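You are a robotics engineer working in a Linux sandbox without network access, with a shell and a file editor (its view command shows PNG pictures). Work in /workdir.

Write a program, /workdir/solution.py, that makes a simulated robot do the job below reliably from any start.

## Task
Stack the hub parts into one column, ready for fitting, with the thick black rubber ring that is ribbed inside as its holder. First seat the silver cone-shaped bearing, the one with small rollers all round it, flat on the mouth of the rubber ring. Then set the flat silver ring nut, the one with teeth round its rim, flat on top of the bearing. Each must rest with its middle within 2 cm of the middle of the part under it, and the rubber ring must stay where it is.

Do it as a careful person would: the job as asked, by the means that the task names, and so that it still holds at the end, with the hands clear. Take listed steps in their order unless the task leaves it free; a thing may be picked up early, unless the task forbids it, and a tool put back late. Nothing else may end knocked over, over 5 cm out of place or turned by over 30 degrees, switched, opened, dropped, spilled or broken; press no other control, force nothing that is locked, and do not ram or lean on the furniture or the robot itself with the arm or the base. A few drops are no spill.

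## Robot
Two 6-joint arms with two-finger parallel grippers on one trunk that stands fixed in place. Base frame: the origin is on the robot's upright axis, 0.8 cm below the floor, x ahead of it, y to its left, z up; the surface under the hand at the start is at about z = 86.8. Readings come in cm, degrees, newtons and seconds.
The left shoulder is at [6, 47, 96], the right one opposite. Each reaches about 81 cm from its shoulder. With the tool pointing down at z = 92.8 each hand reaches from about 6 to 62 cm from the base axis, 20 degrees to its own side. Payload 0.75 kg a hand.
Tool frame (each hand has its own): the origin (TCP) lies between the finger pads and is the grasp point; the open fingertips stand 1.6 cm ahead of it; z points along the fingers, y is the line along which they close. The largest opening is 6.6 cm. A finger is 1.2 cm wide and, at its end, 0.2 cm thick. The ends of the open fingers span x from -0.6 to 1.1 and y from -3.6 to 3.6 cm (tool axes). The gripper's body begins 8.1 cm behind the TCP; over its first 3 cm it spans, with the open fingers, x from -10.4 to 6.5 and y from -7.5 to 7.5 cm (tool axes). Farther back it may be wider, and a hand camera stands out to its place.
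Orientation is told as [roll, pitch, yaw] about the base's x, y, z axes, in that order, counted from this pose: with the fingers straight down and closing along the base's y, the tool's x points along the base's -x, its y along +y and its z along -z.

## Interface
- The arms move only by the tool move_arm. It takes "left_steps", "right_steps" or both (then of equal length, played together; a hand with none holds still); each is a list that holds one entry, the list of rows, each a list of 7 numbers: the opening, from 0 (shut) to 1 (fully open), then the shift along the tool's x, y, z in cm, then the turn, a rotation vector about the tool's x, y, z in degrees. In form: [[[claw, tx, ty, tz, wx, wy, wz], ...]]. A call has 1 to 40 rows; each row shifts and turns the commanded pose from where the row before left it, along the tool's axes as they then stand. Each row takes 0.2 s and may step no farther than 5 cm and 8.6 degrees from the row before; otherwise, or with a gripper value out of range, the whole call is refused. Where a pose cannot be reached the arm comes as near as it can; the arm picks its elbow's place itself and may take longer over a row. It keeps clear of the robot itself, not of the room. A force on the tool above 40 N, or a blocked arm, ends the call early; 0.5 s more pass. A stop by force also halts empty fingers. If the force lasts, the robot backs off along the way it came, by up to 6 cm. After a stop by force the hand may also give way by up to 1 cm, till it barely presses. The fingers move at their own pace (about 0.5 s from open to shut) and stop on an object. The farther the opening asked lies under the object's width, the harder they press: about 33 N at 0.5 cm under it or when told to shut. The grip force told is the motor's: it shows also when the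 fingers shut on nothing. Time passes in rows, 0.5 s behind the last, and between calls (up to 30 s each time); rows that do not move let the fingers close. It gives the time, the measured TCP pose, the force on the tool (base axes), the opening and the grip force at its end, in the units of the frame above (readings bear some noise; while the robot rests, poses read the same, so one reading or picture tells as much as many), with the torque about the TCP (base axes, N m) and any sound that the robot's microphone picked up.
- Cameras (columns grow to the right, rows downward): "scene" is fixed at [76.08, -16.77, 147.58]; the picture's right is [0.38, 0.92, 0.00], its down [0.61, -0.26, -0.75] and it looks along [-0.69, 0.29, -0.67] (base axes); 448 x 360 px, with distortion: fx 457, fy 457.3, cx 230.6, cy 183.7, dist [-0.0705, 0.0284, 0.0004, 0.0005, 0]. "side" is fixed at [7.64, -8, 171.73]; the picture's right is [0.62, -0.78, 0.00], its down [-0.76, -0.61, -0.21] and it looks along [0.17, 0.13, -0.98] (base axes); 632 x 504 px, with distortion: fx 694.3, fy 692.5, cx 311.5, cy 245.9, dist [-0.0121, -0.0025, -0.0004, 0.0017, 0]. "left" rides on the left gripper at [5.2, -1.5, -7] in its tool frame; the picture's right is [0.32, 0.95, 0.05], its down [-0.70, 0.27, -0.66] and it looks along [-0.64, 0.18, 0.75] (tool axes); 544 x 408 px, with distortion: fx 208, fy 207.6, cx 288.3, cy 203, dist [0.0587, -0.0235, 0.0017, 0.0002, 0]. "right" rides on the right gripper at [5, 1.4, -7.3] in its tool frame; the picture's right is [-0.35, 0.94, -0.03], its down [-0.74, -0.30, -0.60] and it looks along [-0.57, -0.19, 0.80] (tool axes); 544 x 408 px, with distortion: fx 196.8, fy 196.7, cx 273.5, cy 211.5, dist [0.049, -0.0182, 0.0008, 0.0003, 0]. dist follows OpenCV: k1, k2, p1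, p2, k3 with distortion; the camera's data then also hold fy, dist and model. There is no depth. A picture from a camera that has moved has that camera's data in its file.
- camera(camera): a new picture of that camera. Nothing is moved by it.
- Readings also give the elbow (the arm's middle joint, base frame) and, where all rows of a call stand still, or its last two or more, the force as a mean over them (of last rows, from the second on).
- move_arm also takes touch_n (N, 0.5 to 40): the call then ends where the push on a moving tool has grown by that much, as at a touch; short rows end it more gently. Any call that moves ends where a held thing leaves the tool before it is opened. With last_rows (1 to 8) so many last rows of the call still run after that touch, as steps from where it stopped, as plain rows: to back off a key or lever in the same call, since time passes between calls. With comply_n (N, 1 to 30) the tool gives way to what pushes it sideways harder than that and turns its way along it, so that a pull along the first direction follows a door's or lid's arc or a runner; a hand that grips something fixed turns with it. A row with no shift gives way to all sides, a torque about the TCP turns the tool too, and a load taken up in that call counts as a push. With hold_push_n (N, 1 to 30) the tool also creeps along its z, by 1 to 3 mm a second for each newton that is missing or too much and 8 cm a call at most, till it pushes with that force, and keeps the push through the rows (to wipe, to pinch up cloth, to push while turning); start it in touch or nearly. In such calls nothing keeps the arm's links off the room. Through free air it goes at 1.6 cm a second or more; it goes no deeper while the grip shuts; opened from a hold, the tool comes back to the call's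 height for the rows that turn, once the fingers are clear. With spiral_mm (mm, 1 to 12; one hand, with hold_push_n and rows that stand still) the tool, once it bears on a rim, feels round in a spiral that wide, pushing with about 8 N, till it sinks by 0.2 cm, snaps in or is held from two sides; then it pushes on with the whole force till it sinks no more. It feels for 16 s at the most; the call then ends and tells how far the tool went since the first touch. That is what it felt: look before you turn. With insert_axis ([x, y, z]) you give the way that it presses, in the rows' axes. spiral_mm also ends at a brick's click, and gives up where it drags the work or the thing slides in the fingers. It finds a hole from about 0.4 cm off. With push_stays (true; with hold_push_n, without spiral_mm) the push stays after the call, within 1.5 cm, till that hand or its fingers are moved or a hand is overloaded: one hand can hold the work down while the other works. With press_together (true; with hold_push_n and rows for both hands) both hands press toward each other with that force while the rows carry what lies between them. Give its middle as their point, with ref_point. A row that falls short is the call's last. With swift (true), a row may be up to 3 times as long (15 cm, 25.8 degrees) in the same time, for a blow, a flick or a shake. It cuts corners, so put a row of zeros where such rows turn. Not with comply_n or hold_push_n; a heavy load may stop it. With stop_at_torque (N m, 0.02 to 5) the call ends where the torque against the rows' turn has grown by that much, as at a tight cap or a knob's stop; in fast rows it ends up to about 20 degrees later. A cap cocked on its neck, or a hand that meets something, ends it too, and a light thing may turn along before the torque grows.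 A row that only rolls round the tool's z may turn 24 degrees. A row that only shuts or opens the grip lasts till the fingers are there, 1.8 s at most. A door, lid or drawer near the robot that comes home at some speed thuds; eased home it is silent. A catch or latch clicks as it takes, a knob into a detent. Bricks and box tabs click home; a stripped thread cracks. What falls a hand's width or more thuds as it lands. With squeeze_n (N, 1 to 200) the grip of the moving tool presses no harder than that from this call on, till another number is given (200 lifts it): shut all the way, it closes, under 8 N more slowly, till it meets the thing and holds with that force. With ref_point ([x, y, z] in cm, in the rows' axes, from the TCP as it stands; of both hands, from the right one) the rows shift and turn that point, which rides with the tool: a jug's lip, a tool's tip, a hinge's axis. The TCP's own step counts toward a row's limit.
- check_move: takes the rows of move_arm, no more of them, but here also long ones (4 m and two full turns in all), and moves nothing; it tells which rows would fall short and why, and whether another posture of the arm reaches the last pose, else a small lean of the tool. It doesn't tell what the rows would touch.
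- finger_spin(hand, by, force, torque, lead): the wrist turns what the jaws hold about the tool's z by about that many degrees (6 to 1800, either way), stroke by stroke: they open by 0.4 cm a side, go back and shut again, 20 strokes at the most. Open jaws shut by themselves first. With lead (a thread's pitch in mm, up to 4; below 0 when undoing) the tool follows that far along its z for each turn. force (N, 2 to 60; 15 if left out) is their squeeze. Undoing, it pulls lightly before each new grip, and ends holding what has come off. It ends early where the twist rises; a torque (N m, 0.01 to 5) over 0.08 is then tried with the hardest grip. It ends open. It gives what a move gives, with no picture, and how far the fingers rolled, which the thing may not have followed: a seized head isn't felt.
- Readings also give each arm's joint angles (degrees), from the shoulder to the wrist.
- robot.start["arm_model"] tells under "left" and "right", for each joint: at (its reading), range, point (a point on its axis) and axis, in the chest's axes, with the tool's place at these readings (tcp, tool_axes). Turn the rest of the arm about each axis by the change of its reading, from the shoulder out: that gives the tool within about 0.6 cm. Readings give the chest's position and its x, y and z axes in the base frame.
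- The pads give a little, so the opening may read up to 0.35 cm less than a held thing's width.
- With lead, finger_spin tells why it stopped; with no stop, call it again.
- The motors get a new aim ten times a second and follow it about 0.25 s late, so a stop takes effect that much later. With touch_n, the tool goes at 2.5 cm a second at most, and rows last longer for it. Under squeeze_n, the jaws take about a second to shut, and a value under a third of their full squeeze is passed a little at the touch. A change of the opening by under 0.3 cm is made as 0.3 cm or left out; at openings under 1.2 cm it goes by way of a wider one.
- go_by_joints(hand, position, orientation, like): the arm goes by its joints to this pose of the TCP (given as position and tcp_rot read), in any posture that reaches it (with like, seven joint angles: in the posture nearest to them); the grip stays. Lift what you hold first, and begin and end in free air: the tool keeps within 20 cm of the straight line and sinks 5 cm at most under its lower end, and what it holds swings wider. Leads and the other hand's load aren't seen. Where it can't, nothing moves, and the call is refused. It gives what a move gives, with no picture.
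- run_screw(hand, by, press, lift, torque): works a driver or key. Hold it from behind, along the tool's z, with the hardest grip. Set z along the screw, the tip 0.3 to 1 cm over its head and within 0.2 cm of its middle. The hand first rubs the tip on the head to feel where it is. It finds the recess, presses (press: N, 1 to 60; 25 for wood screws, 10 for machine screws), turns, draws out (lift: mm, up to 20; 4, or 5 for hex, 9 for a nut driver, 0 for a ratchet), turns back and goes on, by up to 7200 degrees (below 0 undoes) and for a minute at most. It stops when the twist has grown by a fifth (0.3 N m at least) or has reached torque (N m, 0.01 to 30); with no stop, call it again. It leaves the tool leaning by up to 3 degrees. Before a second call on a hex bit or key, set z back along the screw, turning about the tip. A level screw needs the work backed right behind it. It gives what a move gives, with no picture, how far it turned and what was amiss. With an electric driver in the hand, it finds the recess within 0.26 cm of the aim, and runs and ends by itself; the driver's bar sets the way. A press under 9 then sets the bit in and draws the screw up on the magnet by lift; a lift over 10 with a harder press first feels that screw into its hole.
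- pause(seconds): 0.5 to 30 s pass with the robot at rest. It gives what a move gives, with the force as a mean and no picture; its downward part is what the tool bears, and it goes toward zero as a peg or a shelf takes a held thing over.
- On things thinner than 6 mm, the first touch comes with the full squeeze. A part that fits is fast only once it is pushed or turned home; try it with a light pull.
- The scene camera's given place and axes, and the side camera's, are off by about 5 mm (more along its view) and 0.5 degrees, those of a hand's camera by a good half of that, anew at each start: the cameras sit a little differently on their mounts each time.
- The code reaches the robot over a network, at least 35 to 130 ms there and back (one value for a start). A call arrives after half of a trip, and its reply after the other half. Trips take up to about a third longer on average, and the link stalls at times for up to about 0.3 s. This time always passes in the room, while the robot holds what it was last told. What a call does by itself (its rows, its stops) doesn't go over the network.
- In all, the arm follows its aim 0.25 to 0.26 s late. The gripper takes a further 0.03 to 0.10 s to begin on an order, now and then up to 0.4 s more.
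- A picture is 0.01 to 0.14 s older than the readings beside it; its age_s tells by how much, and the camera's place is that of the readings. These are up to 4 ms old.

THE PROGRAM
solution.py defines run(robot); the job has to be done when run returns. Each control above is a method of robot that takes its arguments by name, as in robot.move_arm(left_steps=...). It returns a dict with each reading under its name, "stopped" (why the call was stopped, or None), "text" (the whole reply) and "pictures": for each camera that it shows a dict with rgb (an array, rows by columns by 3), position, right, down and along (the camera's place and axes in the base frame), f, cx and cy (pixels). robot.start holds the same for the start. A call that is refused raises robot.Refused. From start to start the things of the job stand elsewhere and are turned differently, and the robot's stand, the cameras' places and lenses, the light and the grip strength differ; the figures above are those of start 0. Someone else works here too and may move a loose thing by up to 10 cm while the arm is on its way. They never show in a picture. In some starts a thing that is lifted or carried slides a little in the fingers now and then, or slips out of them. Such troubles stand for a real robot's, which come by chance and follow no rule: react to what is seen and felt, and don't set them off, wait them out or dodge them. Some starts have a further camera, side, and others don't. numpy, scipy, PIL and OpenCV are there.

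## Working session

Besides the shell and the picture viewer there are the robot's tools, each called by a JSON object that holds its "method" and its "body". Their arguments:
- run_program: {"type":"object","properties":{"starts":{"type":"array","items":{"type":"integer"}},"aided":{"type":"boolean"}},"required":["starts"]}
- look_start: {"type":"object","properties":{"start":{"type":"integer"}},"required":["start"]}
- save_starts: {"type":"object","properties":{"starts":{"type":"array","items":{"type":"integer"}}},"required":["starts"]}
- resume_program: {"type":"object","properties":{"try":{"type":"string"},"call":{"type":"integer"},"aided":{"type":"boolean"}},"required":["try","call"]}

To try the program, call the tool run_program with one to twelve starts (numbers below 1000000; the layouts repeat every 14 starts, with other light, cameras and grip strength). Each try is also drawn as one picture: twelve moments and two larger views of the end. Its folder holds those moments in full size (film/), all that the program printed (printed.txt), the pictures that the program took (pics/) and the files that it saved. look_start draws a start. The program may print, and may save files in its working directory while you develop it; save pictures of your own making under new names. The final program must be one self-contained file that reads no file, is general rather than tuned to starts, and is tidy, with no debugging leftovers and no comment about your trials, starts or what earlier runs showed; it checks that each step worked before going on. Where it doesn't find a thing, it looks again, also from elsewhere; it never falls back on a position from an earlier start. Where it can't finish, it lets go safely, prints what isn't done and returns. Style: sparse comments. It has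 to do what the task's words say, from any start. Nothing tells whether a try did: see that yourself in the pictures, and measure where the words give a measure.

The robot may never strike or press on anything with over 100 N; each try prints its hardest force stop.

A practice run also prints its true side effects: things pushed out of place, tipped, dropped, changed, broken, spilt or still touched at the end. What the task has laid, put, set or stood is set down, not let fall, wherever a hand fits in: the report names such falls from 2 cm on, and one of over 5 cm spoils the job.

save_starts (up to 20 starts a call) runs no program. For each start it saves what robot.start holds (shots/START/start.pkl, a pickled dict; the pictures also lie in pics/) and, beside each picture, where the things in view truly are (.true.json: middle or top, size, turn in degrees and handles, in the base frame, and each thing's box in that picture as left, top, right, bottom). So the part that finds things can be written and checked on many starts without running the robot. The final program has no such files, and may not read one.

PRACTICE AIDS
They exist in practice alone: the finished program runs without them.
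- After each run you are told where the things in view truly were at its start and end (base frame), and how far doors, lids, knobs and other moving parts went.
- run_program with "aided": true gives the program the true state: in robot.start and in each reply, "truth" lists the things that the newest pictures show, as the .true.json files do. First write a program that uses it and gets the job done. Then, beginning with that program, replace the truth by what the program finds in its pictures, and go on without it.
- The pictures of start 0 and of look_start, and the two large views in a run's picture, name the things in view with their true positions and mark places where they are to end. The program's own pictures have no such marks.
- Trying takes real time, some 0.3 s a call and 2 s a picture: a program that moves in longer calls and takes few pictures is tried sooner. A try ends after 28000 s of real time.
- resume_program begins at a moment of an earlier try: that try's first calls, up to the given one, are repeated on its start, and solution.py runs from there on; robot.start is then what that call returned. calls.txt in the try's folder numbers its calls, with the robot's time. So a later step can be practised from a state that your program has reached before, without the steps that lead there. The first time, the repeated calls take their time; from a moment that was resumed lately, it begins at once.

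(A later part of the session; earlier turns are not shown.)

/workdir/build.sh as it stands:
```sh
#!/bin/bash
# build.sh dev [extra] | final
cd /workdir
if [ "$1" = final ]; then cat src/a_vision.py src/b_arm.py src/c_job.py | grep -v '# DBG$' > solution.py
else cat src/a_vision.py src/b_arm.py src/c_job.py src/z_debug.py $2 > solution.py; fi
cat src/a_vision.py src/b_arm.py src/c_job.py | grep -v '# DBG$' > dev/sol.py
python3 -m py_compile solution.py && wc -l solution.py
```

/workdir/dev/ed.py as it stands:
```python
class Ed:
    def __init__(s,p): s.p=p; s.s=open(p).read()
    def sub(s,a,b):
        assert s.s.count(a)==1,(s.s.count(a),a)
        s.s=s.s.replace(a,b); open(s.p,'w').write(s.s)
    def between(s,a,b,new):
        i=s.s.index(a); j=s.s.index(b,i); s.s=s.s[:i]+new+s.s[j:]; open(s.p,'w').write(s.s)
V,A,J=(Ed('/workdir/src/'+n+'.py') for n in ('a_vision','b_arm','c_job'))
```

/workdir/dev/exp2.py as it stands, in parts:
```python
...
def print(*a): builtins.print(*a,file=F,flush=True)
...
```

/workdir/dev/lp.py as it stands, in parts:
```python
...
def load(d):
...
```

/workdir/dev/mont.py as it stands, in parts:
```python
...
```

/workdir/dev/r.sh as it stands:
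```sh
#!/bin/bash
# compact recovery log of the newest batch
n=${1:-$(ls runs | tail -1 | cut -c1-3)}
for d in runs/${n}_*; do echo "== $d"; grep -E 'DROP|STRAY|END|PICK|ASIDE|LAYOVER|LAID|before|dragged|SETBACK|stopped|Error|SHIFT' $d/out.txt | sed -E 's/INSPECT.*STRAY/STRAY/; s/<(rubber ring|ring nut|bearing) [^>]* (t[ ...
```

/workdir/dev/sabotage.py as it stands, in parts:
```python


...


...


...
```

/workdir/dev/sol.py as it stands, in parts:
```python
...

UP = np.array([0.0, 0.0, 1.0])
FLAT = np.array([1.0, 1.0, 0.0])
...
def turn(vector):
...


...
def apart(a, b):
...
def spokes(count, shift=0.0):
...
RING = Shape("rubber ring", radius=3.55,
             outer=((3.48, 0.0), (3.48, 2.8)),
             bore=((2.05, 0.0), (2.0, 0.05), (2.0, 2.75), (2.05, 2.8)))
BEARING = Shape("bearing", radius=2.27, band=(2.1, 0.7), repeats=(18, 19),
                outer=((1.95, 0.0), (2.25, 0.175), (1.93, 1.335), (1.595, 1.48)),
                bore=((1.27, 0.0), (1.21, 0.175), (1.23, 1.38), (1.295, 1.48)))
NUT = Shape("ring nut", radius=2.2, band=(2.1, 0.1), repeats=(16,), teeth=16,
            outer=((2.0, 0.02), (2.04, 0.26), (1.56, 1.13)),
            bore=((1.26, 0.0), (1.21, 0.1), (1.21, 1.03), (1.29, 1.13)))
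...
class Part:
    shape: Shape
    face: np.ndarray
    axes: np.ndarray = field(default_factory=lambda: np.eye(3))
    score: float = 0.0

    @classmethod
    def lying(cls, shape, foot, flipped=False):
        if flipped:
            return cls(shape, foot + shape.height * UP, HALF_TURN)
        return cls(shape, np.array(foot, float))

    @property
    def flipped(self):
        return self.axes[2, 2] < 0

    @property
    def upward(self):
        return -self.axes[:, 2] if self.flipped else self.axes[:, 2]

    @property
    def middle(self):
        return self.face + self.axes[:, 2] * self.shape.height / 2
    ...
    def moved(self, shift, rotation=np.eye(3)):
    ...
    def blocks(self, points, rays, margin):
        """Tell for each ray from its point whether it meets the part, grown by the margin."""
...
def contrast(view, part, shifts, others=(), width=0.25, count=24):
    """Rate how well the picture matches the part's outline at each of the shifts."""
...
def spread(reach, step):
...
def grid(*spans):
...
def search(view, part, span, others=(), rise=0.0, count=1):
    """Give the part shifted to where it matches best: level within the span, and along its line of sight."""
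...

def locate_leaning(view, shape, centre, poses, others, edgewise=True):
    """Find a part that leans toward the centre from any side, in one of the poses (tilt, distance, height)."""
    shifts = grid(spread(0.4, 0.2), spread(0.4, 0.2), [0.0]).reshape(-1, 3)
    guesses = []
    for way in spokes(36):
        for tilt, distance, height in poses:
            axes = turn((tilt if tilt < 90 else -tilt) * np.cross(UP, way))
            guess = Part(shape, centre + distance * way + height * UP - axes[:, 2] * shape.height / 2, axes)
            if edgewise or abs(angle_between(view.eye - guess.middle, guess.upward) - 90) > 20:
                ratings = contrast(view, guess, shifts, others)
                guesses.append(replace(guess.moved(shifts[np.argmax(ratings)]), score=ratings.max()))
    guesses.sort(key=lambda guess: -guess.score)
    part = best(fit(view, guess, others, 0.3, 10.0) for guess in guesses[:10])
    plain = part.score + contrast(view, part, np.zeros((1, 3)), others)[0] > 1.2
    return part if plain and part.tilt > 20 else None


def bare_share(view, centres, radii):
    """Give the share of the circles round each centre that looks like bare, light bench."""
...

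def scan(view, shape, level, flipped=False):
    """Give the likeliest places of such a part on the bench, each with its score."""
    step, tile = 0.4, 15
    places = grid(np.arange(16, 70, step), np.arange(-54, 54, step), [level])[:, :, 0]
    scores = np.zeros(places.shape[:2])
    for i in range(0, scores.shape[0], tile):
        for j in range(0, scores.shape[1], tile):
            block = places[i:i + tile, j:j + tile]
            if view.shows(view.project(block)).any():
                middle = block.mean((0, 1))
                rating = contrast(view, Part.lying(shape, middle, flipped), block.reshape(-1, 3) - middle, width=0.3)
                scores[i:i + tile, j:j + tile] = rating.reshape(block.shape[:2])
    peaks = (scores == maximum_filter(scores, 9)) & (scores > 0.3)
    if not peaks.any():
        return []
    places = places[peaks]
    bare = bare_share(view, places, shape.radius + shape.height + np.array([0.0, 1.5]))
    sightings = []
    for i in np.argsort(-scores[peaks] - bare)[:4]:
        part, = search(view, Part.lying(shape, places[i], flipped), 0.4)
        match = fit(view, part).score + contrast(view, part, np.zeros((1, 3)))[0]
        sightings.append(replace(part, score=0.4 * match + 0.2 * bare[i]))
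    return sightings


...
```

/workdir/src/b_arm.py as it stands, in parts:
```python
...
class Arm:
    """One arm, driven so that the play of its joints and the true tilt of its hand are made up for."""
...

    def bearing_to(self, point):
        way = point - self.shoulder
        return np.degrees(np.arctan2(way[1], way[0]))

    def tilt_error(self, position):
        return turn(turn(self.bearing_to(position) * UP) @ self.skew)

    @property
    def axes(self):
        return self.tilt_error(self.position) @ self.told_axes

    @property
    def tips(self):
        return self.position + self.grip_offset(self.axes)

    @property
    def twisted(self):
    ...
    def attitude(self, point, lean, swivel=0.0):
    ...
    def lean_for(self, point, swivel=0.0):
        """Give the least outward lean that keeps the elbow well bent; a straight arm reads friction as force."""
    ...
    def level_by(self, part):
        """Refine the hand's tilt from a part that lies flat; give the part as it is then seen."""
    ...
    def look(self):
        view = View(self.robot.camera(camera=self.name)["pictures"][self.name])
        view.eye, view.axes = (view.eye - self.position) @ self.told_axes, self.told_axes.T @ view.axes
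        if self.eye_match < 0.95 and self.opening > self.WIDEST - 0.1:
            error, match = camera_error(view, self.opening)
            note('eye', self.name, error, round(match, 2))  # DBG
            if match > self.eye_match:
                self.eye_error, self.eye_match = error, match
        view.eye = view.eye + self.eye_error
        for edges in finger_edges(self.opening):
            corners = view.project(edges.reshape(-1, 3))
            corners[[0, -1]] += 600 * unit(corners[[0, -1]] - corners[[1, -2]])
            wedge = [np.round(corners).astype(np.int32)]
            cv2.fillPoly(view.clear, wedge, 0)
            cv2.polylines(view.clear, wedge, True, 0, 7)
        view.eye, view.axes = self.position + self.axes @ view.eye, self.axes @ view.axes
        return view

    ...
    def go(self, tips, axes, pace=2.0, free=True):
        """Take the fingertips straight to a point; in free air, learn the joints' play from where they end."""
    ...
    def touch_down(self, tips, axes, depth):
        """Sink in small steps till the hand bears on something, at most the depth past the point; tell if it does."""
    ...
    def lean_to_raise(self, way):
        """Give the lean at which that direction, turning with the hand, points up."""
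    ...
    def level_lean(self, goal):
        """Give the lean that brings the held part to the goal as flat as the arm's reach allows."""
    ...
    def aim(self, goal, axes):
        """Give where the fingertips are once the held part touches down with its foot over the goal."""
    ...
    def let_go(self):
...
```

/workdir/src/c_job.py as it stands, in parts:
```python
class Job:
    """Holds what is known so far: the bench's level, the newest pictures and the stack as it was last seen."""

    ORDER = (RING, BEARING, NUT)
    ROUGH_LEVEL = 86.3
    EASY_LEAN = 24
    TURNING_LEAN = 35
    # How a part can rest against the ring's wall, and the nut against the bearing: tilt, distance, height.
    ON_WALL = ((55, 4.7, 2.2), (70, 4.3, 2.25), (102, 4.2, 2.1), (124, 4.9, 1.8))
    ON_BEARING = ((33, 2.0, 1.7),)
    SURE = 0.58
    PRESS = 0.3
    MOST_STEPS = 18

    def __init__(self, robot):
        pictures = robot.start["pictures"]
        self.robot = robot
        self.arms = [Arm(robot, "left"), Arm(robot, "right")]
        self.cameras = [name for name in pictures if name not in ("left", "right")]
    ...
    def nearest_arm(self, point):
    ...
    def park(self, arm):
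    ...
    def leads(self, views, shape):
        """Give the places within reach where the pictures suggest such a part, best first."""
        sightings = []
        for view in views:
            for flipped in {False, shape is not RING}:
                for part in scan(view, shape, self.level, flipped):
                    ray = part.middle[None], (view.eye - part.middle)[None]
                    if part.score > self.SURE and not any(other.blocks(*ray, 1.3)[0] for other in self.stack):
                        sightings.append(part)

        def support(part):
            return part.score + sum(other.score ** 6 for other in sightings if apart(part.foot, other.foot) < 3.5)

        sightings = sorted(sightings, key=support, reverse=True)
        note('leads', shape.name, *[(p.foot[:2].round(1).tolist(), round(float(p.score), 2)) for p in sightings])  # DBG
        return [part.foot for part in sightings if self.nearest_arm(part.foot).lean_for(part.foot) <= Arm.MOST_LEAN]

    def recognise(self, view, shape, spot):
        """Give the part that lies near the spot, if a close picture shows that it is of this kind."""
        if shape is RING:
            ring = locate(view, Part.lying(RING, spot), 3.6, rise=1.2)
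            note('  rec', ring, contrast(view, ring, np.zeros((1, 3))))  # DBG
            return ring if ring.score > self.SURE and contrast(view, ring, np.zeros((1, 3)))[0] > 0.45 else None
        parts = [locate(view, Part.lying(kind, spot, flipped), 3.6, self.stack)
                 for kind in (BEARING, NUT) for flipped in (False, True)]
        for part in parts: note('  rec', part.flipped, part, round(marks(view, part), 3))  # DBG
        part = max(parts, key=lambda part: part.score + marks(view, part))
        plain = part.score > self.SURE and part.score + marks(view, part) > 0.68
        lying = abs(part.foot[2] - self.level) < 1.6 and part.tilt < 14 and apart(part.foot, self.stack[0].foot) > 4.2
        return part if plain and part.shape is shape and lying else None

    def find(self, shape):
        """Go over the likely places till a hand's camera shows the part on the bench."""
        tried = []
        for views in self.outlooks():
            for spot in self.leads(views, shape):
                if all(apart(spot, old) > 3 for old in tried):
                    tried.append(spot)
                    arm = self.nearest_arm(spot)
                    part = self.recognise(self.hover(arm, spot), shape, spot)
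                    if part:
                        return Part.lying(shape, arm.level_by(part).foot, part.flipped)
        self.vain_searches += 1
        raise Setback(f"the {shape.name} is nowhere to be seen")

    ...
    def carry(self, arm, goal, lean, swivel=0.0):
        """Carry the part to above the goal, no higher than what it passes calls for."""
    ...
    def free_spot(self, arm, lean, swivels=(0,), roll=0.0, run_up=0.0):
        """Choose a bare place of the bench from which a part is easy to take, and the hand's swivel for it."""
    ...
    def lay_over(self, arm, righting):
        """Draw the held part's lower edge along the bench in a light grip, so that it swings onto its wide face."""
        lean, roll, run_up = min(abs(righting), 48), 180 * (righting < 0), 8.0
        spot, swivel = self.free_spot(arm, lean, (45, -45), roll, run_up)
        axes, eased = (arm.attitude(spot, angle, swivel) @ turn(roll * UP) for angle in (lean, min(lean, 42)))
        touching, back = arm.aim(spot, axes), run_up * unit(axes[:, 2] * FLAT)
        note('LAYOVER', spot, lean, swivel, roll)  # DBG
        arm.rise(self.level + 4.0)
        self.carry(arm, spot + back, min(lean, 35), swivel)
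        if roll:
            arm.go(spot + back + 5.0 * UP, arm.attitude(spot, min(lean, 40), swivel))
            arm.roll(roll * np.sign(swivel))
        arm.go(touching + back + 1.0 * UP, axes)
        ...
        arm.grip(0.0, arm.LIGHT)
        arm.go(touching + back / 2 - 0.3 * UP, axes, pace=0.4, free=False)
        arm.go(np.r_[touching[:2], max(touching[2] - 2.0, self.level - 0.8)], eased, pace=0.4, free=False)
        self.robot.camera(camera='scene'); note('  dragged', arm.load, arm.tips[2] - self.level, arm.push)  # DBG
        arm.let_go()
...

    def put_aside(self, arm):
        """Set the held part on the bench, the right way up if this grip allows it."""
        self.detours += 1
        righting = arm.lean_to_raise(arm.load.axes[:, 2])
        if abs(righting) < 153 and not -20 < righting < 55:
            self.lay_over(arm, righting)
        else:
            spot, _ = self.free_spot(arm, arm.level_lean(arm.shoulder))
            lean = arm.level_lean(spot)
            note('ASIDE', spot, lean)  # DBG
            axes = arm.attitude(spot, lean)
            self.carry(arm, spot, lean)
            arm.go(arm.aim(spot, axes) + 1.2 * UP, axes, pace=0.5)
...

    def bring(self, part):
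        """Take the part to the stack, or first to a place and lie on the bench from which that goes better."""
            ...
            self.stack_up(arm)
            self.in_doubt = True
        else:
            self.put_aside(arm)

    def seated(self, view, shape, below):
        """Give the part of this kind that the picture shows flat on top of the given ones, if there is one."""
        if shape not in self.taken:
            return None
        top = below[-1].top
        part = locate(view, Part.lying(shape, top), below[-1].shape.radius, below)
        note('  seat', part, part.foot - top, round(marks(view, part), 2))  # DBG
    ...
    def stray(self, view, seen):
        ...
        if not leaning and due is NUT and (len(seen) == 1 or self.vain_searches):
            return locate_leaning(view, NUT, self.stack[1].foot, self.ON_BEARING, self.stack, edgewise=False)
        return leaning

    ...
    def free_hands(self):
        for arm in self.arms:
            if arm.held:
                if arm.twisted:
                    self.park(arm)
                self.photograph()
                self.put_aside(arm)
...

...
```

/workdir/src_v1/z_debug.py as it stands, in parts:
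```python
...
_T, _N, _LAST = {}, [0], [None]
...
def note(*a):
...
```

{"method": "run_program", "body": {"starts": [35,33,34,16], "aided": true}}

```text
start 35: the program ran to its end; ended at 530 s after 362 calls; force stops 0; side effects: none; picture: runs/024_start35/film.png
truly, at the start (base frame, cm): taper roller bearing middle [32.9, 8.0, 86.1], turned 55.0 degrees; ribbed rubber ring middle [42.0, 4.3, 86.8], turned 123.0 degrees; toothed ring nut middle [46.5, -26.4, 85.9], turned 103.0 degrees; push-fit air connector middle [62.6, -22.4, 86.7], turned 160.0 degrees; rusty mounting plate middle [63.4, -16.0, 86.0], turned -64.0 degrees
truly, at the end (base frame, cm): taper roller bearing middle [33.2, -7.8, 87.5], turned -104.0 degrees; ribbed rubber ring middle [42.0, 4.3, 86.8], turned 123.0 degrees; toothed ring nut middle [46.5, -26.4, 85.9], turned 103.0 degrees; bolt gauge block middle [53.7, -50.7, 87.9], turned -97.0 degrees; parts scale tare button middle [62.0, 39.0, 87.3], slid to -0.0 (shut 0.0, open 0.2); push-fit air connector middle [62.6, -22.4, 86.7], turned 160.0 degrees; sorting tray middle [52.0, -64.1, 87.1], turned -95.0 degrees; six by twenty hex bolt middle [65.5, -48.8, 86.2], turned -85.0 degrees; sorting tray middle [64.6, -52.0, 87.1], turned -99.0 degrees; air tube middle [69.2, -30.7, 85.9]; six by twenty hex bolt middle [67.8, -49.2, 86.2], turned 86.0 degrees; rusty mounting plate middle [63.4, -16.0, 86.0], turned -64.0 degrees; eight millimetre washer middle [54.3, -68.4, 85.8], turned -107.0 degrees; parts scale middle [71.4, 43.0, 86.3], turned -100.0 degrees
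truly, parts that move: parts scale tare button slides from 0 (shut) to 2 (open) mm: -0 at the start, -0 to -0 on the way, -0 at the end
Setback: the bearing left the fingers
Setback: the bearing is nowhere to be seen
Setback: the bearing is nowhere to be seen
Setback: the bearing is nowhere to be seen
Setback: the bearing is nowhere to be seen
Setback: the bearing is nowhere to be seen
Setback: the bearing is nowhere to be seen
Setback: the bearing is nowhere to be seen
Setback: the bearing is nowhere to be seen
Not done: the bearing is not seen on the stack.
Not done: the ring nut is not seen on the stack.

start 33: the program ran to its end; ended at 327 s after 276 calls; force stops 0; side effects: none; picture: runs/024_start33/film.png
truly, at the start (base frame, cm): taper roller bearing middle [47.2, 19.6, 85.8], turned 53.0 degrees; ribbed rubber ring middle [39.5, 4.7, 86.5], turned -91.0 degrees; toothed ring nut middle [37.3, -10.1, 85.6], turned -88.0 degrees; rusty stud hook middle [60.4, 8.0, 86.2], turned -80.0 degrees; long guard bracket middle [62.0, 6.0, 86.0], turned -146.0 degrees; stepped clamp middle [66.6, 20.1, 85.7], turned 28.0 degrees; adjustable link rod middle [64.2, 2.3, 86.1], turned 129.0 degrees; parts scale tare button middle [56.2, 44.6, 87.0], slid to -0.0 (shut 0.0, open 0.2); push-fit air connector middle [61.4, -16.8, 86.4], turned 164.0 degrees; rusty mounting plate middle [61.6, -10.3, 85.7], turned -59.0 degrees; rod end middle [69.6, 6.6, 85.8], turned 129.0 degrees
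truly, at the end (base frame, cm): taper roller bearing middle [39.5, 4.6, 88.6], turned 27.0 degrees; ribbed rubber ring middle [39.5, 4.7, 86.5], turned -91.0 degrees; toothed ring nut middle [39.5, 4.5, 89.9], turned 55.0 degrees; bolt gauge block middle [54.8, -45.7, 87.6], turned -92.0 degrees; parts scale tare button middle [56.2, 44.6, 87.0], slid to -0.0 (shut 0.0, open 0.2); sorting tray middle [54.2, -59.1, 86.8], turned -90.0 degrees; six by twenty hex bolt middle [66.4, -42.9, 85.9], turned -80.0 degrees; sorting tray middle [65.8, -46.1, 86.8], turned -94.0 degrees; push-fit air connector middle [61.4, -16.8, 86.4], turned 164.0 degrees; parts scale middle [65.4, 49.0, 86.0], turned -97.0 degrees; six by twenty hex bolt middle [68.7, -43.0, 85.9], turned 91.0 degrees; air tube middle [68.6, -24.5, 85.6]; stepped clamp middle [66.6, 20.1, 85.7], turned 28.0 degrees; rusty mounting plate middle [61.6, -10.3, 85.7], turned -59.0 degrees; sorting tray middle [65.2, -59.6, 86.8], turned -92.0 degrees; rusty stud hook middle [60.4, 8.0, 86.2], turned -80.0 degrees
truly, parts that move: parts scale tare button slides from 0 (shut) to 2 (open) mm: -0 at the start, -0 to -0 on the way, -0 at the end
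Setback: the bearing left the fingers
Setback: the ring nut left the fingers
Done: the bearing sits on the rubber ring, and the ring nut on the bearing.

start 34: the program ran to its end; ended at 357 s after 311 calls; force stops 0; side effects: none; picture: runs/024_start34/film.png
truly, at the start (base frame, cm): taper roller bearing middle [38.7, 28.5, 87.5], turned 72.0 degrees; ribbed rubber ring middle [38.0, 13.8, 88.1], turned 153.0 degrees; toothed ring nut middle [47.4, 8.9, 87.3], turned 88.0 degrees; rusty stud hook middle [57.4, 21.7, 87.9], turned -119.0 degrees; rusty mounting plate middle [61.1, -2.0, 87.4], turned -55.0 degrees; push-fit air connector middle [61.3, -8.5, 88.1], turned 169.0 degrees; stepped clamp middle [61.5, 29.9, 87.4], turned -1.0 degrees; adjustable link rod middle [62.6, 10.8, 87.7], turned 133.0 degrees; long guard bracket middle [60.1, 14.3, 87.6], turned -141.0 degrees; parts scale middle [59.2, 55.9, 87.6], turned -95.0 degrees; grey mounting plate middle [69.6, 7.0, 87.6], turned 71.0 degrees
truly, at the end (base frame, cm): taper roller bearing middle [38.0, 13.7, 90.3], turned -175.0 degrees; ribbed rubber ring middle [38.0, 13.8, 88.1], turned 153.0 degrees; toothed ring nut middle [38.0, 13.7, 91.6], turned -180.0 degrees; bolt gauge block middle [57.2, -37.8, 89.2], turned -87.0 degrees; sorting tray middle [57.8, -51.3, 88.5], turned -85.0 degrees; rusty stud hook middle [57.4, 21.7, 87.9], turned -119.0 degrees; stepped clamp middle [61.5, 29.9, 87.4], turned -1.0 degrees; parts scale middle [59.2, 55.9, 87.6], turned -95.0 degrees; sorting tray middle [68.2, -37.3, 88.5], turned -89.0 degrees; six by twenty hex bolt middle [68.6, -34.0, 87.5], turned -75.0 degrees; long guard bracket middle [60.1, 14.3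, 87.6], turned -141.0 degrees; channel bracket middle [70.4, 37.8, 88.6], turned 88.0 degrees; six by twenty hex bolt middle [70.9, -34.0, 87.5], turned 95.0 degrees; sorting tray middle [68.8, -50.8, 88.5], turned -87.0 degrees; slide clip middle [69.6, 23.8, 87.2], turned -143.0 degrees; adjustable link rod middle [62.6, 10.8, 87.7], turned 133.0 degrees
truly, parts that move: parts scale tare button slides from 0 (shut) to 2 (open) mm: -0 at the start, -0 to -0 on the way, -0 at the end
Setback: the bearing left the fingers
Setback: the ring nut left the fingers
Done: the bearing sits on the rubber ring, and the ring nut on the bearing.

start 16: the program ran to its end; ended at 228 s after 213 calls; force stops 0; side effects: none; picture: runs/024_start16/film.png
truly, at the start (base frame, cm): taper roller bearing middle [40.1, 15.7, 87.6], turned -34.0 degrees; ribbed rubber ring middle [41.5, 3.4, 88.3], turned 47.0 degrees; toothed ring nut middle [41.6, -7.4, 87.4], turned 126.0 degrees; rusty stud hook middle [61.7, 19.1, 88.0], turned -113.0 degrees; push-fit air connector middle [64.6, -12.2, 88.2], turned 170.0 degrees; rusty mounting plate middle [64.2, -5.7, 87.5], turned -54.0 degrees; long guard bracket middle [62.9, 10.6, 87.8], turned -140.0 degrees; adjustable link rod middle [65.5, 7.1, 87.9], turned 134.0 degrees; bolt gauge block middle [59.6, -40.1, 89.4], turned -92.0 degrees; parts scale tare button middle [53.6, 46.9, 88.8], slid to -0.0 (shut 0.0, open 0.2); rod end middle [70.4, 12.0, 87.6], turned 134.0 degrees; air tube middle [72.6, -19.1, 87.4]; stepped clamp middle [68.8, 29.7, 87.5], turned -11.0 degrees; slide clip middle [72.3, 20.2, 87.4], turned -142.0 degrees; grey mounting plate middle [72.5, 2.9, 87.7], turned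 52.0 degrees
truly, at the end (base frame, cm): taper roller bearing middle [41.3, 3.3, 90.4], turned -50.0 degrees; ribbed rubber ring middle [41.3, 3.4, 88.3], turned 48.0 degrees; toothed ring nut middle [41.3, 3.3, 91.7], turned -105.0 degrees; bolt gauge block middle [59.6, -40.1, 89.4], turned -92.0 degrees; sorting tray middle [61.8, -55.0, 88.6], turned -85.0 degrees; rusty stud hook middle [61.7, 19.1, 88.0], turned -113.0 degrees; stepped clamp middle [68.8, 29.7, 87.5], turned -11.0 degrees; sorting tray middle [71.9, -40.9, 88.6], turned -89.0 degrees; push-fit air connector middle [64.6, -12.2, 88.2], turned 170.0 degrees
truly, parts that move: parts scale tare button slides from 0 (shut) to 2 (open) mm: -0 at the start, -0 to -0 on the way, -0 at the end
Setback: the bearing left the fingers
Setback: the ring nut left the fingers
Done: the bearing sits on the rubber ring, and the ring nut on the bearing.
```

```bash
cd /workdir && dev/r.sh 024; grep -A14 LAYOVER runs/024_start35/out.txt | sed -E 's/ dq \[[^]]*\]//' | cut -c1-200 | head -20; ls runs/024_start35/pics | grep scene | head
```

```text
== runs/024_start16
8 PICK left t0 4 0|35 DROP bearing 2.2 r 1.7 h 3.5 0|36 SB bearing lost|40 STRAY t0|40 PICK left t0 8 0|81 PICK right t0 16 0|107 DROP nut 2.1 r 10.6 h 0.5 180|108 SB nut lost|121 PICK right t180 35 0|142 LAYOVER [48. -14. 86.7] 48 45 180|149 b t96|153 dragged t41 0.0 6.2|161 LAID 1 0|165 PICK right t0 19 0|213 END 3 ([0.0, -0.1, 2.1], 1) ([0.0, 0.0, 1.3], 1)
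== runs/024_start33
7 PICK left t0 0 0|32 DROP bearing 3.6 r 8.9 h 0.7 180|33 SB bearing lost|52 PICK left t180 35 0|75 LAYOVER [48. 20. 85.1] 48 45 180|82 b t94|86 dragged t37 -0.1 4.6|94 LAID 0 0|98 PICK left t0 0 0|144 PICK right t0 15 0|172 DROP nut 1.7 r 9.8 h 0.5 180|173 SB nut lost|186 PICK right t180 35 0|207 LAYOVER [40. -8. 85.1] 48 -45 180|214 b t98|218 dragged t45 0.3 8.9|226 LAID 1 0|230 PICK right t0 15 0|276 END 3 ([0.0, -0.1, 2.1], 1) ([0.0, -0.1, 1.3], 1)
== runs/024_start34
7 PICK left t0 0 0|34 DROP bearing 2.5 r 7.1 h 0.8 180|35 SB bearing lost|49 PICK left t180 0 -60|69 ASIDE [38. 28. 86.5] 0.1|85 LAID 180 0|90 PICK left t180 35 0|111 LAYOVER [38. 0. 86.5] 48 45 180|119 b t95|123 dragged t15 0.8 -3.4|131 LAID 0 0|135 PICK left t0 7 0|178 PICK left t0 9 0|203 DROP nut 3.1 r 12.3 h 0.6 180|204 SB nut lost|217 PICK right t180 36 0|238 LAYOVER [32. 0. 86.5] 48 45 180|246 b t95|250 dragged t70 0.3 8.5|258 LAID 1 0|262 PICK left t0 8 0|311 END 3 ([0.0, -0.1, 2.2], 1) ([0.0, 0.0, 1.3], 1)
== runs/024_start35
12 PICK left t0 2 0|39 DROP bearing 3.5 r 8.7 h 0.7 180|40 SB bearing lost|59 PICK left t180 35 0|80 LAYOVER [34. -8. 85.4] 48 45 180|88 b t97|92 dragged t104 0.9 -2.4|100 LAID 104 0|127 SB bearing is nowhere to be seen|161 SB bearing is nowhere to be seen|193 SB bearing is nowhere to be seen|227 SB bearing is nowhere to be seen|259 SB bearing is nowhere to be seen|293 SB bearing is nowhere to be seen|325 SB bearing is nowhere to be seen|359 SB bearing is nowhere to be seen|362 END 1 ([-8.8, -12.1, 0.7], 104) ([13.3, -18.6, -1.6], 0)
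80 LAYOVER [34. -8. 85.42] 48 45 180
81 go l [33.94 7.66 89.32] err [-0.01 -0. -0.1 ] 0---+0 -10.6 4.41
82 go l [33.94 7.6 89.83] err [0.05 -0.03 -0.02] 0---+0 -9.9 4.41
83 go l [40.42 -7.68 89.51] err [0.01 0.05 -0.34] ++--++ -2.9 4.41
84 go l [41.06 -9.77 90.46] err [0.22 -0.26 0.04] ++---- 2.6 4.41
85 go l [40.94 -9.73 90.02] err [-0.09 -0.07 -0.45] +++--- 2.9 4.34
86 go l [40.96 -9.68 89.34] err [-0.11 -0.03 -1.11] --+--- -8.5 4.34
87 go l [41.07 -10.29 87.89] err [0.09 0.09 -0.11] +-+--+ -4.4 4.3
88 before <bearing [41.74 -10.49 88.56] tilt [-54.2 17.3] sc 0.95 d [0.64 0.03 0.05] t97> [69.29 50.55 55. -47.73 51.01 -104.67]
90 go l [37.25 -9.01 86.88] err [0.04 0.09 0.17] +-+--+ -4.0 4.34
91 go l [33.67 -7.9 86.33] err [0.23 0.23 1.3 ] +-+--+ -2.4 4.38
92 dragged <bearing [34.38 -8.12 86.94] tilt [-53.5 17.4] sc 0.95 d [0.58 0. -0.32] t104> 0.9079314841812334 -2.4
95 go l [33.7 -7.78 88.91] err [-0.08 0.06 0.07] 0--++- -8.6 5.95
97 go l [33.65 -7.69 93.45] err [-0.11 -0. 0.02] 0--++- -7.7 6.54
98 go l [33.55 -7.81 94.01] err [0.06 -0.15 0.57] ++-+++ -1.8 6.54
000_scene.json
000_scene.png
004_scene.json
004_scene.png
060_scene.json
060_scene.png
104_scene.json
104_scene.png
109_scene.json
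109_scene.png
```

```bash
cd /workdir && awk '$1>=100 && $1<=128' runs/024_start35/out.txt | grep -E 'leads|rec' | sed -E 's/ d \[.*t[0-9]+>//' | cut -c1-170; python3 - <<'E'
from PIL import Image
import glob
fs=sorted(glob.glob('/workdir/runs/024_start35/pics/*.png'))
print([f.split('/')[-1] for f in fs if 115<int(f.split('/')[-1][:3])<135])
E
```

```text
102 leads bearing ([46.2, -25.6], 0.85)
106 rec False <bearing [46.52 -26.44 84.71] tilt [-5. -0.6] sc 0.80 0.064
106 rec True <bearing [46.09 -26.49 85.29] tilt [-0. -0.] sc 0.44 0.116
106 rec False <ring nut [46.16 -26.49 85.52] tilt [-0.6 0.4] sc 0.92 0.19
106 rec True <ring nut [45.99 -26.5 85.81] tilt [-0. -0.] sc 0.69 0.009
110 leads bearing ([46.2, -25.6], 0.85)
112 leads bearing
115 leads bearing
118 leads bearing
121 leads bearing ([46.2, -26.5], 0.85)
124 leads bearing
127 leads bearing
['119_scene.png', '120_scene.png', '121_side.png', '126_right.png', '129_scene.png', '130_side.png', '132_left.png']
```

```bash
cd /workdir && PYTHONPATH=dev python3 - <<'E'
from ed import *
V.sub('''    @property
    def flipped(self):''','''    @classmethod
    def leaning(cls, shape, centre, way, pose):
        """Give the part that lies this way from the centre and leans toward it; the pose is tilt, distance, height."""
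        tilt, distance, height = pose
        axes = turn((tilt if tilt < 90 else -tilt) * np.cross(UP, way))
        return cls(shape, centre + distance * way + height * UP - axes[:, 2] * shape.height / 2, axes)

    @property
    def flipped(self):''')
V.between('def locate_leaning(','            if edgewise or','''def locate_leaning(view, shape, centre, poses, others, span=0.4, edgewise=True):
    """Find a part that leans toward the centre from any side, in one of the poses."""
    shifts = grid(spread(span, 0.2), spread(span, 0.2), [0.0]).reshape(-1, 3)
    guesses = []
    for way in spokes(36):
        for pose in poses:
            guess = Part.leaning(shape, centre, way, pose)
''')
V.between('def scan(','    step, tile','''def scan(view, sample, level):
    """Give the likeliest places on the bench of a part that lies as the sample does at the origin."""
''')
V.sub('contrast(view, Part.lying(shape, middle, flipped), block','contrast(view, sample.moved(middle), block')
V.sub('bare_share(view, places, shape.radius + shape.height + np','bare_share(view, places, sample.shape.radius + sample.shape.height + np')
V.sub('search(view, Part.lying(shape, places[i], flipped), 0.4)','search(view, sample.moved(places[i]), 0.4)')
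J.between('''        sightings = []
        for view in views:''','''        def support''','''        samples = [Part.lying(shape, ORIGIN, flipped) for flipped in {False, shape is not RING}]
        if shape is BEARING and self.vain_searches:
            samples += [Part.leaning(shape, ORIGIN, way, self.ON_ROLLERS) for way in spokes(16)]
        sightings = []
        for view, sample in product(views, samples):
            for part in scan(view, sample, self.level):
                ray = part.middle[None], (view.eye - part.middle)[None]
                if part.score > self.SURE and not any(other.blocks(*ray, 1.3)[0] for other in self.stack):
                    sightings.append(part)

''')
J.sub('''        return [part.foot for part in sightings if self.nearest_arm(part.foot).lean_for(part.foot) <= Arm.MOST_LEAN]
''','''        spots = [np.r_[part.middle[:2], self.level] for part in sightings]
        return [spot for spot in spots if self.nearest_arm(spot).lean_for(spot) <= Arm.MOST_LEAN]
''')
J.sub('''        return part if plain and part.shape is shape and lying else None
''','''        if plain and lying:
            return part if part.shape is shape else None
        if shape is BEARING and self.vain_searches:
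            return locate_leaning(view, shape, spot, [self.ON_ROLLERS], self.stack, span=2.4)
        return None
''')
J.sub('''                    if part:
                        return Part.lying(shape, arm.level_by(part).foot, part.flipped)''','''                    if part:
                        return part if part.tilt > 20 else Part.lying(shape, arm.level_by(part).foot, part.flipped)''')
J.sub('''    # How a part can rest against the ring's wall, and the nut against the bearing: tilt, distance, height.
''','''    # How a part can rest other than flat: its tilt, its distance from what it leans on, and its middle's height.
''')
J.sub('''    ON_BEARING = ((33, 2.0, 1.7),)
''','''    ON_BEARING = (33, 2.0, 1.7)
    ON_ROLLERS = (104, 0.0, 2.05)
''')
J.sub('self.stack[1].foot, self.ON_BEARING, self.stack','self.stack[1].foot, [self.ON_BEARING], self.stack')
V.sub('''UP = np.array([0.0, 0.0, 1.0])''','''ORIGIN = np.zeros(3)
UP = np.array([0.0, 0.0, 1.0])''')
J.between('''        arm.go(touching + back / 2 - 0.3 * UP''','''        self.robot.camera(camera='scene'); note('  dragged''','''        arm.go(touching + back / 4 - 0.9 * UP, axes, pace=0.4, free=False)
        arm.go(np.r_[touching[:2], max(touching[2] - 2.0, self.level - 0.8)], eased, pace=0.4, free=False)
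''')
J.sub('180 * (righting < 0), 8.0','180 * (righting < 0), 9.0')
E
./build.sh dev dev/sabotage.py; cat > dev/tside.py <<'E'
import sys,time
sys.path.insert(0,'dev')
from lp import *
np.set_printoptions(precision=2,suppress=True,linewidth=200)
L=load('runs/024_start35')
for e in L:
    if 100<e['n']<130:
        v=view(e); t=np.array(e['truth']['bearing']['centre'])
        t0=time.time()
        S=[p for w in spokes(16) for p in scan(v,Part.leaning(BEARING,ORIGIN,w,(104,0,2.05)),85.42)]
        good=[p.score for p in S if apart(p.middle,t)<2.5]; bad=sorted([(round(p.score,2),p.middle[:2].round().tolist()) for p in S if apart(p.middle,t)>=2.5],reverse=True)
        r=''
        if 'eye' in e and np.linalg.norm(v.eye-t)<30:
            p=locate_leaning(v,BEARING,np.r_[t[:2]+1,85.42],[(104,0,2.05)],[],span=2.4)
            r=(round(np.linalg.norm(v.eye-t)),p and (round(p.score,2),p.middle-t))
        print(e['n'],e['arm'],round(max(good,default=0),2),bad[:2],round(time.time()-t0,1),r)
E
python3 dev/tside.py | sed 's/np.float64//g'
```

```text
1282 solution.py
101 scene 0.5 [((0.57), [47.0, 6.0]), ((0.51), [31.0, 16.0])] 4.3 
102 side 0.42 [((0.53), [40.0, -47.0]), ((0.52), [62.0, -22.0])] 4.4 
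106 right 0 [((0.57), [70.0, -9.0]), ((0.51), [44.0, -26.0])] 3.3 (25, None)
109 scene 0.46 [((0.59), [47.0, 6.0]), ((0.54), [44.0, 8.0])] 4.0 
110 side 0.68 [((0.55), [44.0, -46.0]), ((0.52), [62.0, -22.0])] 4.5 
112 left 0 [((0.63), [65.0, -43.0]), ((0.57), [69.0, -26.0])] 4.1 
115 right 0.67 [((0.6), [63.0, 7.0]), ((0.58), [26.0, -10.0])] 4.4 (22, (np.float32(0.88), array([-0.19, -0.21, -0.31])))
118 left 0 [((0.5), [65.0, 12.0]), ((0.5), [64.0, 11.0])] 3.3 
121 right 0 [((0.51), [46.0, -25.0]), ((0.49), [61.0, -23.0])] 3.3 (27, None)
124 left 0 [((0.57), [58.0, -16.0]), ((0.56), [63.0, 11.0])] 4.0 
127 right 0 [((0.5), [70.0, -9.0]), ((0.48), [67.0, 12.0])] 3.9 
```

```bash
cd /workdir && ./build.sh dev dev/resume_model.py; sed -n '98,103p' runs/024_start35/calls.txt | cut -c1-100
```

```text
1269 solution.py
98 128.6 s move_arm
99 132.4 s move_arm
100 132.5 s camera
101 132.6 s camera
102 132.6 s camera
103 135.2 s move_arm
```

{"method": "resume_program", "body": {"try": "024_start35", "call": 100, "aided": true}}

```text
start 35: the program ran to its end; ended at 378 s after 179 calls; force stops 0; side effects: none; picture: runs/025_start35/film.png
truly, at the start (base frame, cm): taper roller bearing middle [32.9, 8.0, 86.1], turned 55.0 degrees; ribbed rubber ring middle [42.0, 4.3, 86.8], turned 123.0 degrees; toothed ring nut middle [46.5, -26.4, 85.9], turned 103.0 degrees; push-fit air connector middle [62.6, -22.4, 86.7], turned 160.0 degrees; rusty mounting plate middle [63.4, -16.0, 86.0], turned -64.0 degrees
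truly, at the end (base frame, cm): taper roller bearing middle [42.1, 4.4, 88.9], turned -49.0 degrees; ribbed rubber ring middle [42.0, 4.3, 86.8], turned 123.0 degrees; toothed ring nut middle [42.5, 4.5, 90.2], turned 130.0 degrees; bolt gauge block middle [53.7, -50.7, 87.9], turned -97.0 degrees; push-fit air connector middle [62.6, -22.4, 86.7], turned 160.0 degrees; sorting tray middle [52.0, -64.1, 87.1], turned -95.0 degrees; six by twenty hex bolt middle [65.5, -48.8, 86.2], turned -85.0 degrees; sorting tray middle [64.6, -52.0, 87.1], turned -99.0 degrees; air tube middle [69.2, -30.7, 85.9]; six by twenty hex bolt middle [67.8, -49.2, 86.2], turned 86.0 degrees; rusty mounting plate middle [63.4, -16.0, 86.0], turned -64.0 degrees; eight millimetre washer middle [54.3, -68.4, 85.8], turned -107.0 degrees
truly, parts that move: parts scale tare button slides from 0 (shut) to 2 (open) mm: -0 at the start, -0 to -0 on the way, -0 at the end
Setback: the bearing is nowhere to be seen
Done: the bearing sits on the rubber ring, and the ring nut on the bearing.
```

```bash
cd /workdir && PYTHONPATH=dev python3 - <<'E'
from ed import *
J.between('''    def put_aside(''','''    def bring(''','''    def put_aside(self, arm):
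        """Set the held part on the bench, as flat as the arm can hold it."""
        spot, _ = self.free_spot(arm, arm.level_lean(arm.shoulder))
        lean = arm.level_lean(spot)
        note('ASIDE', spot, lean)  # DBG
        axes = arm.attitude(spot, lean)
        self.carry(arm, spot, lean)
        arm.go(arm.aim(spot, axes) + 1.2 * UP, axes, pace=0.5)
        arm.touch_down(arm.aim(spot, axes), axes, 2.5)
        arm.let_go()

''')
J.sub('''            self.in_doubt = True
        else:
            self.put_aside(arm)
''','''            self.in_doubt = True
            return
        self.detours += 1
        righting = arm.lean_to_raise(arm.load.axes[:, 2])
        if abs(righting) < 153 and not -20 < righting < 55:
            self.lay_over(arm, righting)
        else:
            self.put_aside(arm)
        self.robot.camera(camera='scene'); note('  LAID', _T[BEARING]['tilt'], _T[NUT]['tilt'])  # DBG
''')
J.sub('''            if arm.held:
                if arm.twisted:
                    self.park(arm)
''','''            if arm.held and arm.squeeze == arm.FIRM:
                self.detours += 1
                if arm.twisted:
                    self.park(arm)
''')
E
python3 - <<'E'
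import pickle,glob,numpy as np
for d in sorted(glob.glob('/workdir/runs/0*')):
    try: L=pickle.load(open(d+'/log.pkl','rb'))
    except Exception: continue
    prev={}; out=[]; held=False
    for e in L:
        if e.get('holding'): held=True
        for n,t in e['truth'].items():
            c=np.array(t['centre'])
            if n in prev and np.linalg.norm(c-prev[n])>1.5 and abs(c[2]-prev[n][2])<0.15 and not held: out.append((e['n'],e['tags'][0],n,(c-prev[n]).round(1).tolist()))
            prev[n]=c
        if 'holding' in e and not e['holding']: held=False
    if out: print(d[-12:],out[:3])
E
for d in runs/0*; do ls $d/pics 2>/dev/null | grep -q 000_side || echo -n "${d#runs/} "; done
```

```text
010_start8 013_start13 021_start35 022_start35 025_start35 Traceback (most recent call last):
  File "<stdin>", line 7, in <module>
AttributeError: 'tuple' object has no attribute 'get'
```

```bash
cd /workdir && python3 - <<'E'
import pickle,glob,numpy as np
for d in sorted(glob.glob('/workdir/runs/0*')):
    try: L=pickle.load(open(d+'/log.pkl','rb'))
    except Exception: continue
    prev={}; out=[]; held=False
    for e in L:
        if not isinstance(e,dict) or not isinstance(e.get('truth'),dict): continue
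        if e.get('holding'): held=True
        for n,t in e['truth'].items():
            c=np.array(t['centre'] if isinstance(t,dict) else t)
            if n in prev and np.linalg.norm(c-prev[n])>1.5 and abs(c[2]-prev[n][2])<0.15 and not held: out.append((e['n'],e['tags'][0],n,(c-prev[n]).round(1).tolist()))
            prev[n]=c
        if 'holding' in e and not e['holding']: held=False
    if out: print(d[-12:],out[:3])
E
for d in shots/*; do ls $d/pics | grep -q side || echo -n "no side: $d "; done; ls shots | wc -l; grep -l -i "moved\|someone" runs/*/printed.txt runs/*/calls.txt | head
```

```text
40Traceback (most recent call last):
  File "<stdin>", line 11, in <module>
KeyError: 'n'
```

```bash
cd /workdir && python3 - <<'E'
import pickle,glob,numpy as np
k=0
for d in sorted(glob.glob('/workdir/runs/0*')):
    try: L=pickle.load(open(d+'/log.pkl','rb'))
    except Exception: continue
    prev={}; out=[]; held=False; k+=1
    for e in L:
        if not isinstance(e,dict) or not isinstance(e.get('truth'),dict) or 'n' not in e: continue
        if e.get('holding'): held=True
        for n,t in e['truth'].items():
            c=np.array(t['centre'] if isinstance(t,dict) else t)
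            if n in prev and np.linalg.norm(c-prev[n])>1.5 and abs(c[2]-prev[n][2])<0.15 and not held: out.append((e['n'],e['tags'][0],n,(c-prev[n]).round(1).tolist()))
            prev[n]=c
        if 'holding' in e and not e['holding']: held=False
    if out: print(d[-12:],out[:3])
print(k)
E
ls runs/010_start8/pics runs/013_start13/pics | head -20; ls shots/8/pics shots/13/pics
```

```text
/012_start20 [(92, 'scene', 'ring nut', [-2.2, 3.8, 0.0])]
s/012_start4 [(213, 'scene', 'ring nut', [0.6, -2.0, 0.0])]
/015_start22 [(93, 'scene', 'ring nut', [-10.2, 10.6, 0.0])]
/018_start36 [(126, 'scene', 'ring nut', [-9.9, 10.6, 0.0])]
/019_start34 [(148, 'scene', 'ring nut', [-14.9, -6.7, 0.0])]
/020_start35 [(85, 'scene', 'bearing', [-2.8, 4.3, 0.0])]
/024_start34 [(85, 'scene', 'bearing', [-4.0, 8.2, 0.0])]
73
runs/010_start8/pics:
089_right.json
089_right.png
091_right.json
091_right.png
093_right.json
093_right.png
095_right.json
095_right.png
097_right.json
097_right.png
099_right.json
099_right.png
102_right.json
102_right.png
104_right.json
104_right.png
106_right.json
106_right.png
108_right.json
shots/13/pics:
000_left.json
000_left.png
000_left.true.json
000_right.json
000_right.png
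000_right.true.json
000_scene.json
000_scene.png
000_scene.true.json
000_side.json
000_side.png
000_side.true.json

shots/8/pics:
000_left.json
000_left.png
000_left.true.json
000_right.json
000_right.png
000_right.true.json
000_scene.json
000_scene.png
000_scene.true.json
000_side.json
000_side.png
000_side.true.json
```

```bash
cd /workdir && cat > dev/sab2.py <<'E'


_RNG = []
_init2 = Job.__init__
_TODO = {}


def _init3(job, robot):
    robot.start['pictures'].pop('side', None)
    _RNG.append(np.random.default_rng(int(robot.start['pictures']['left']['f'] * 10)))
    _init2(job, robot)
    for k in _RNG[0].permutation(['lead ring', 'lead bearing', 'lead ring nut', 'pick bearing', 'pick ring nut', 'stack bearing', 'stack ring nut'])[:4]:
        _TODO[k.replace('lead ring', 'lead rubber ring') if k == 'lead ring' else k] = 1


def _shift(key):
    if _TODO.pop(key, 0):
        s = _RNG[0].uniform(2.5, 10) * spokes(36)[_RNG[0].integers(36)]
        s[0] = -abs(s[0]) * 0.7
        note('SHIFT', key, s)
        return s
    return np.zeros(3)


_leads, _pick, _stack_up = Job.leads, Job.pick, Job.stack_up


def _bad_leads(job, views, shape):
    s = _shift('lead ' + shape.name)
    return [p + s for p in _leads(job, views, shape)]


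def _bad_pick(job, arm, part, lean):
    return _pick(job, arm, part.moved(_shift('pick ' + part.shape.name)), lean)


def _bad_stack(job, arm):
    s = _shift('stack ' + arm.held.shape.name)
    job.stack = [p.moved(s) for p in job.stack]
    return _stack_up(job, arm)


Job.__init__, Job.leads, Job.pick, Job.stack_up = _init3, _bad_leads, _bad_pick, _bad_stack
E
./build.sh dev dev/sab2.py
```

```text
1300 solution.py
```

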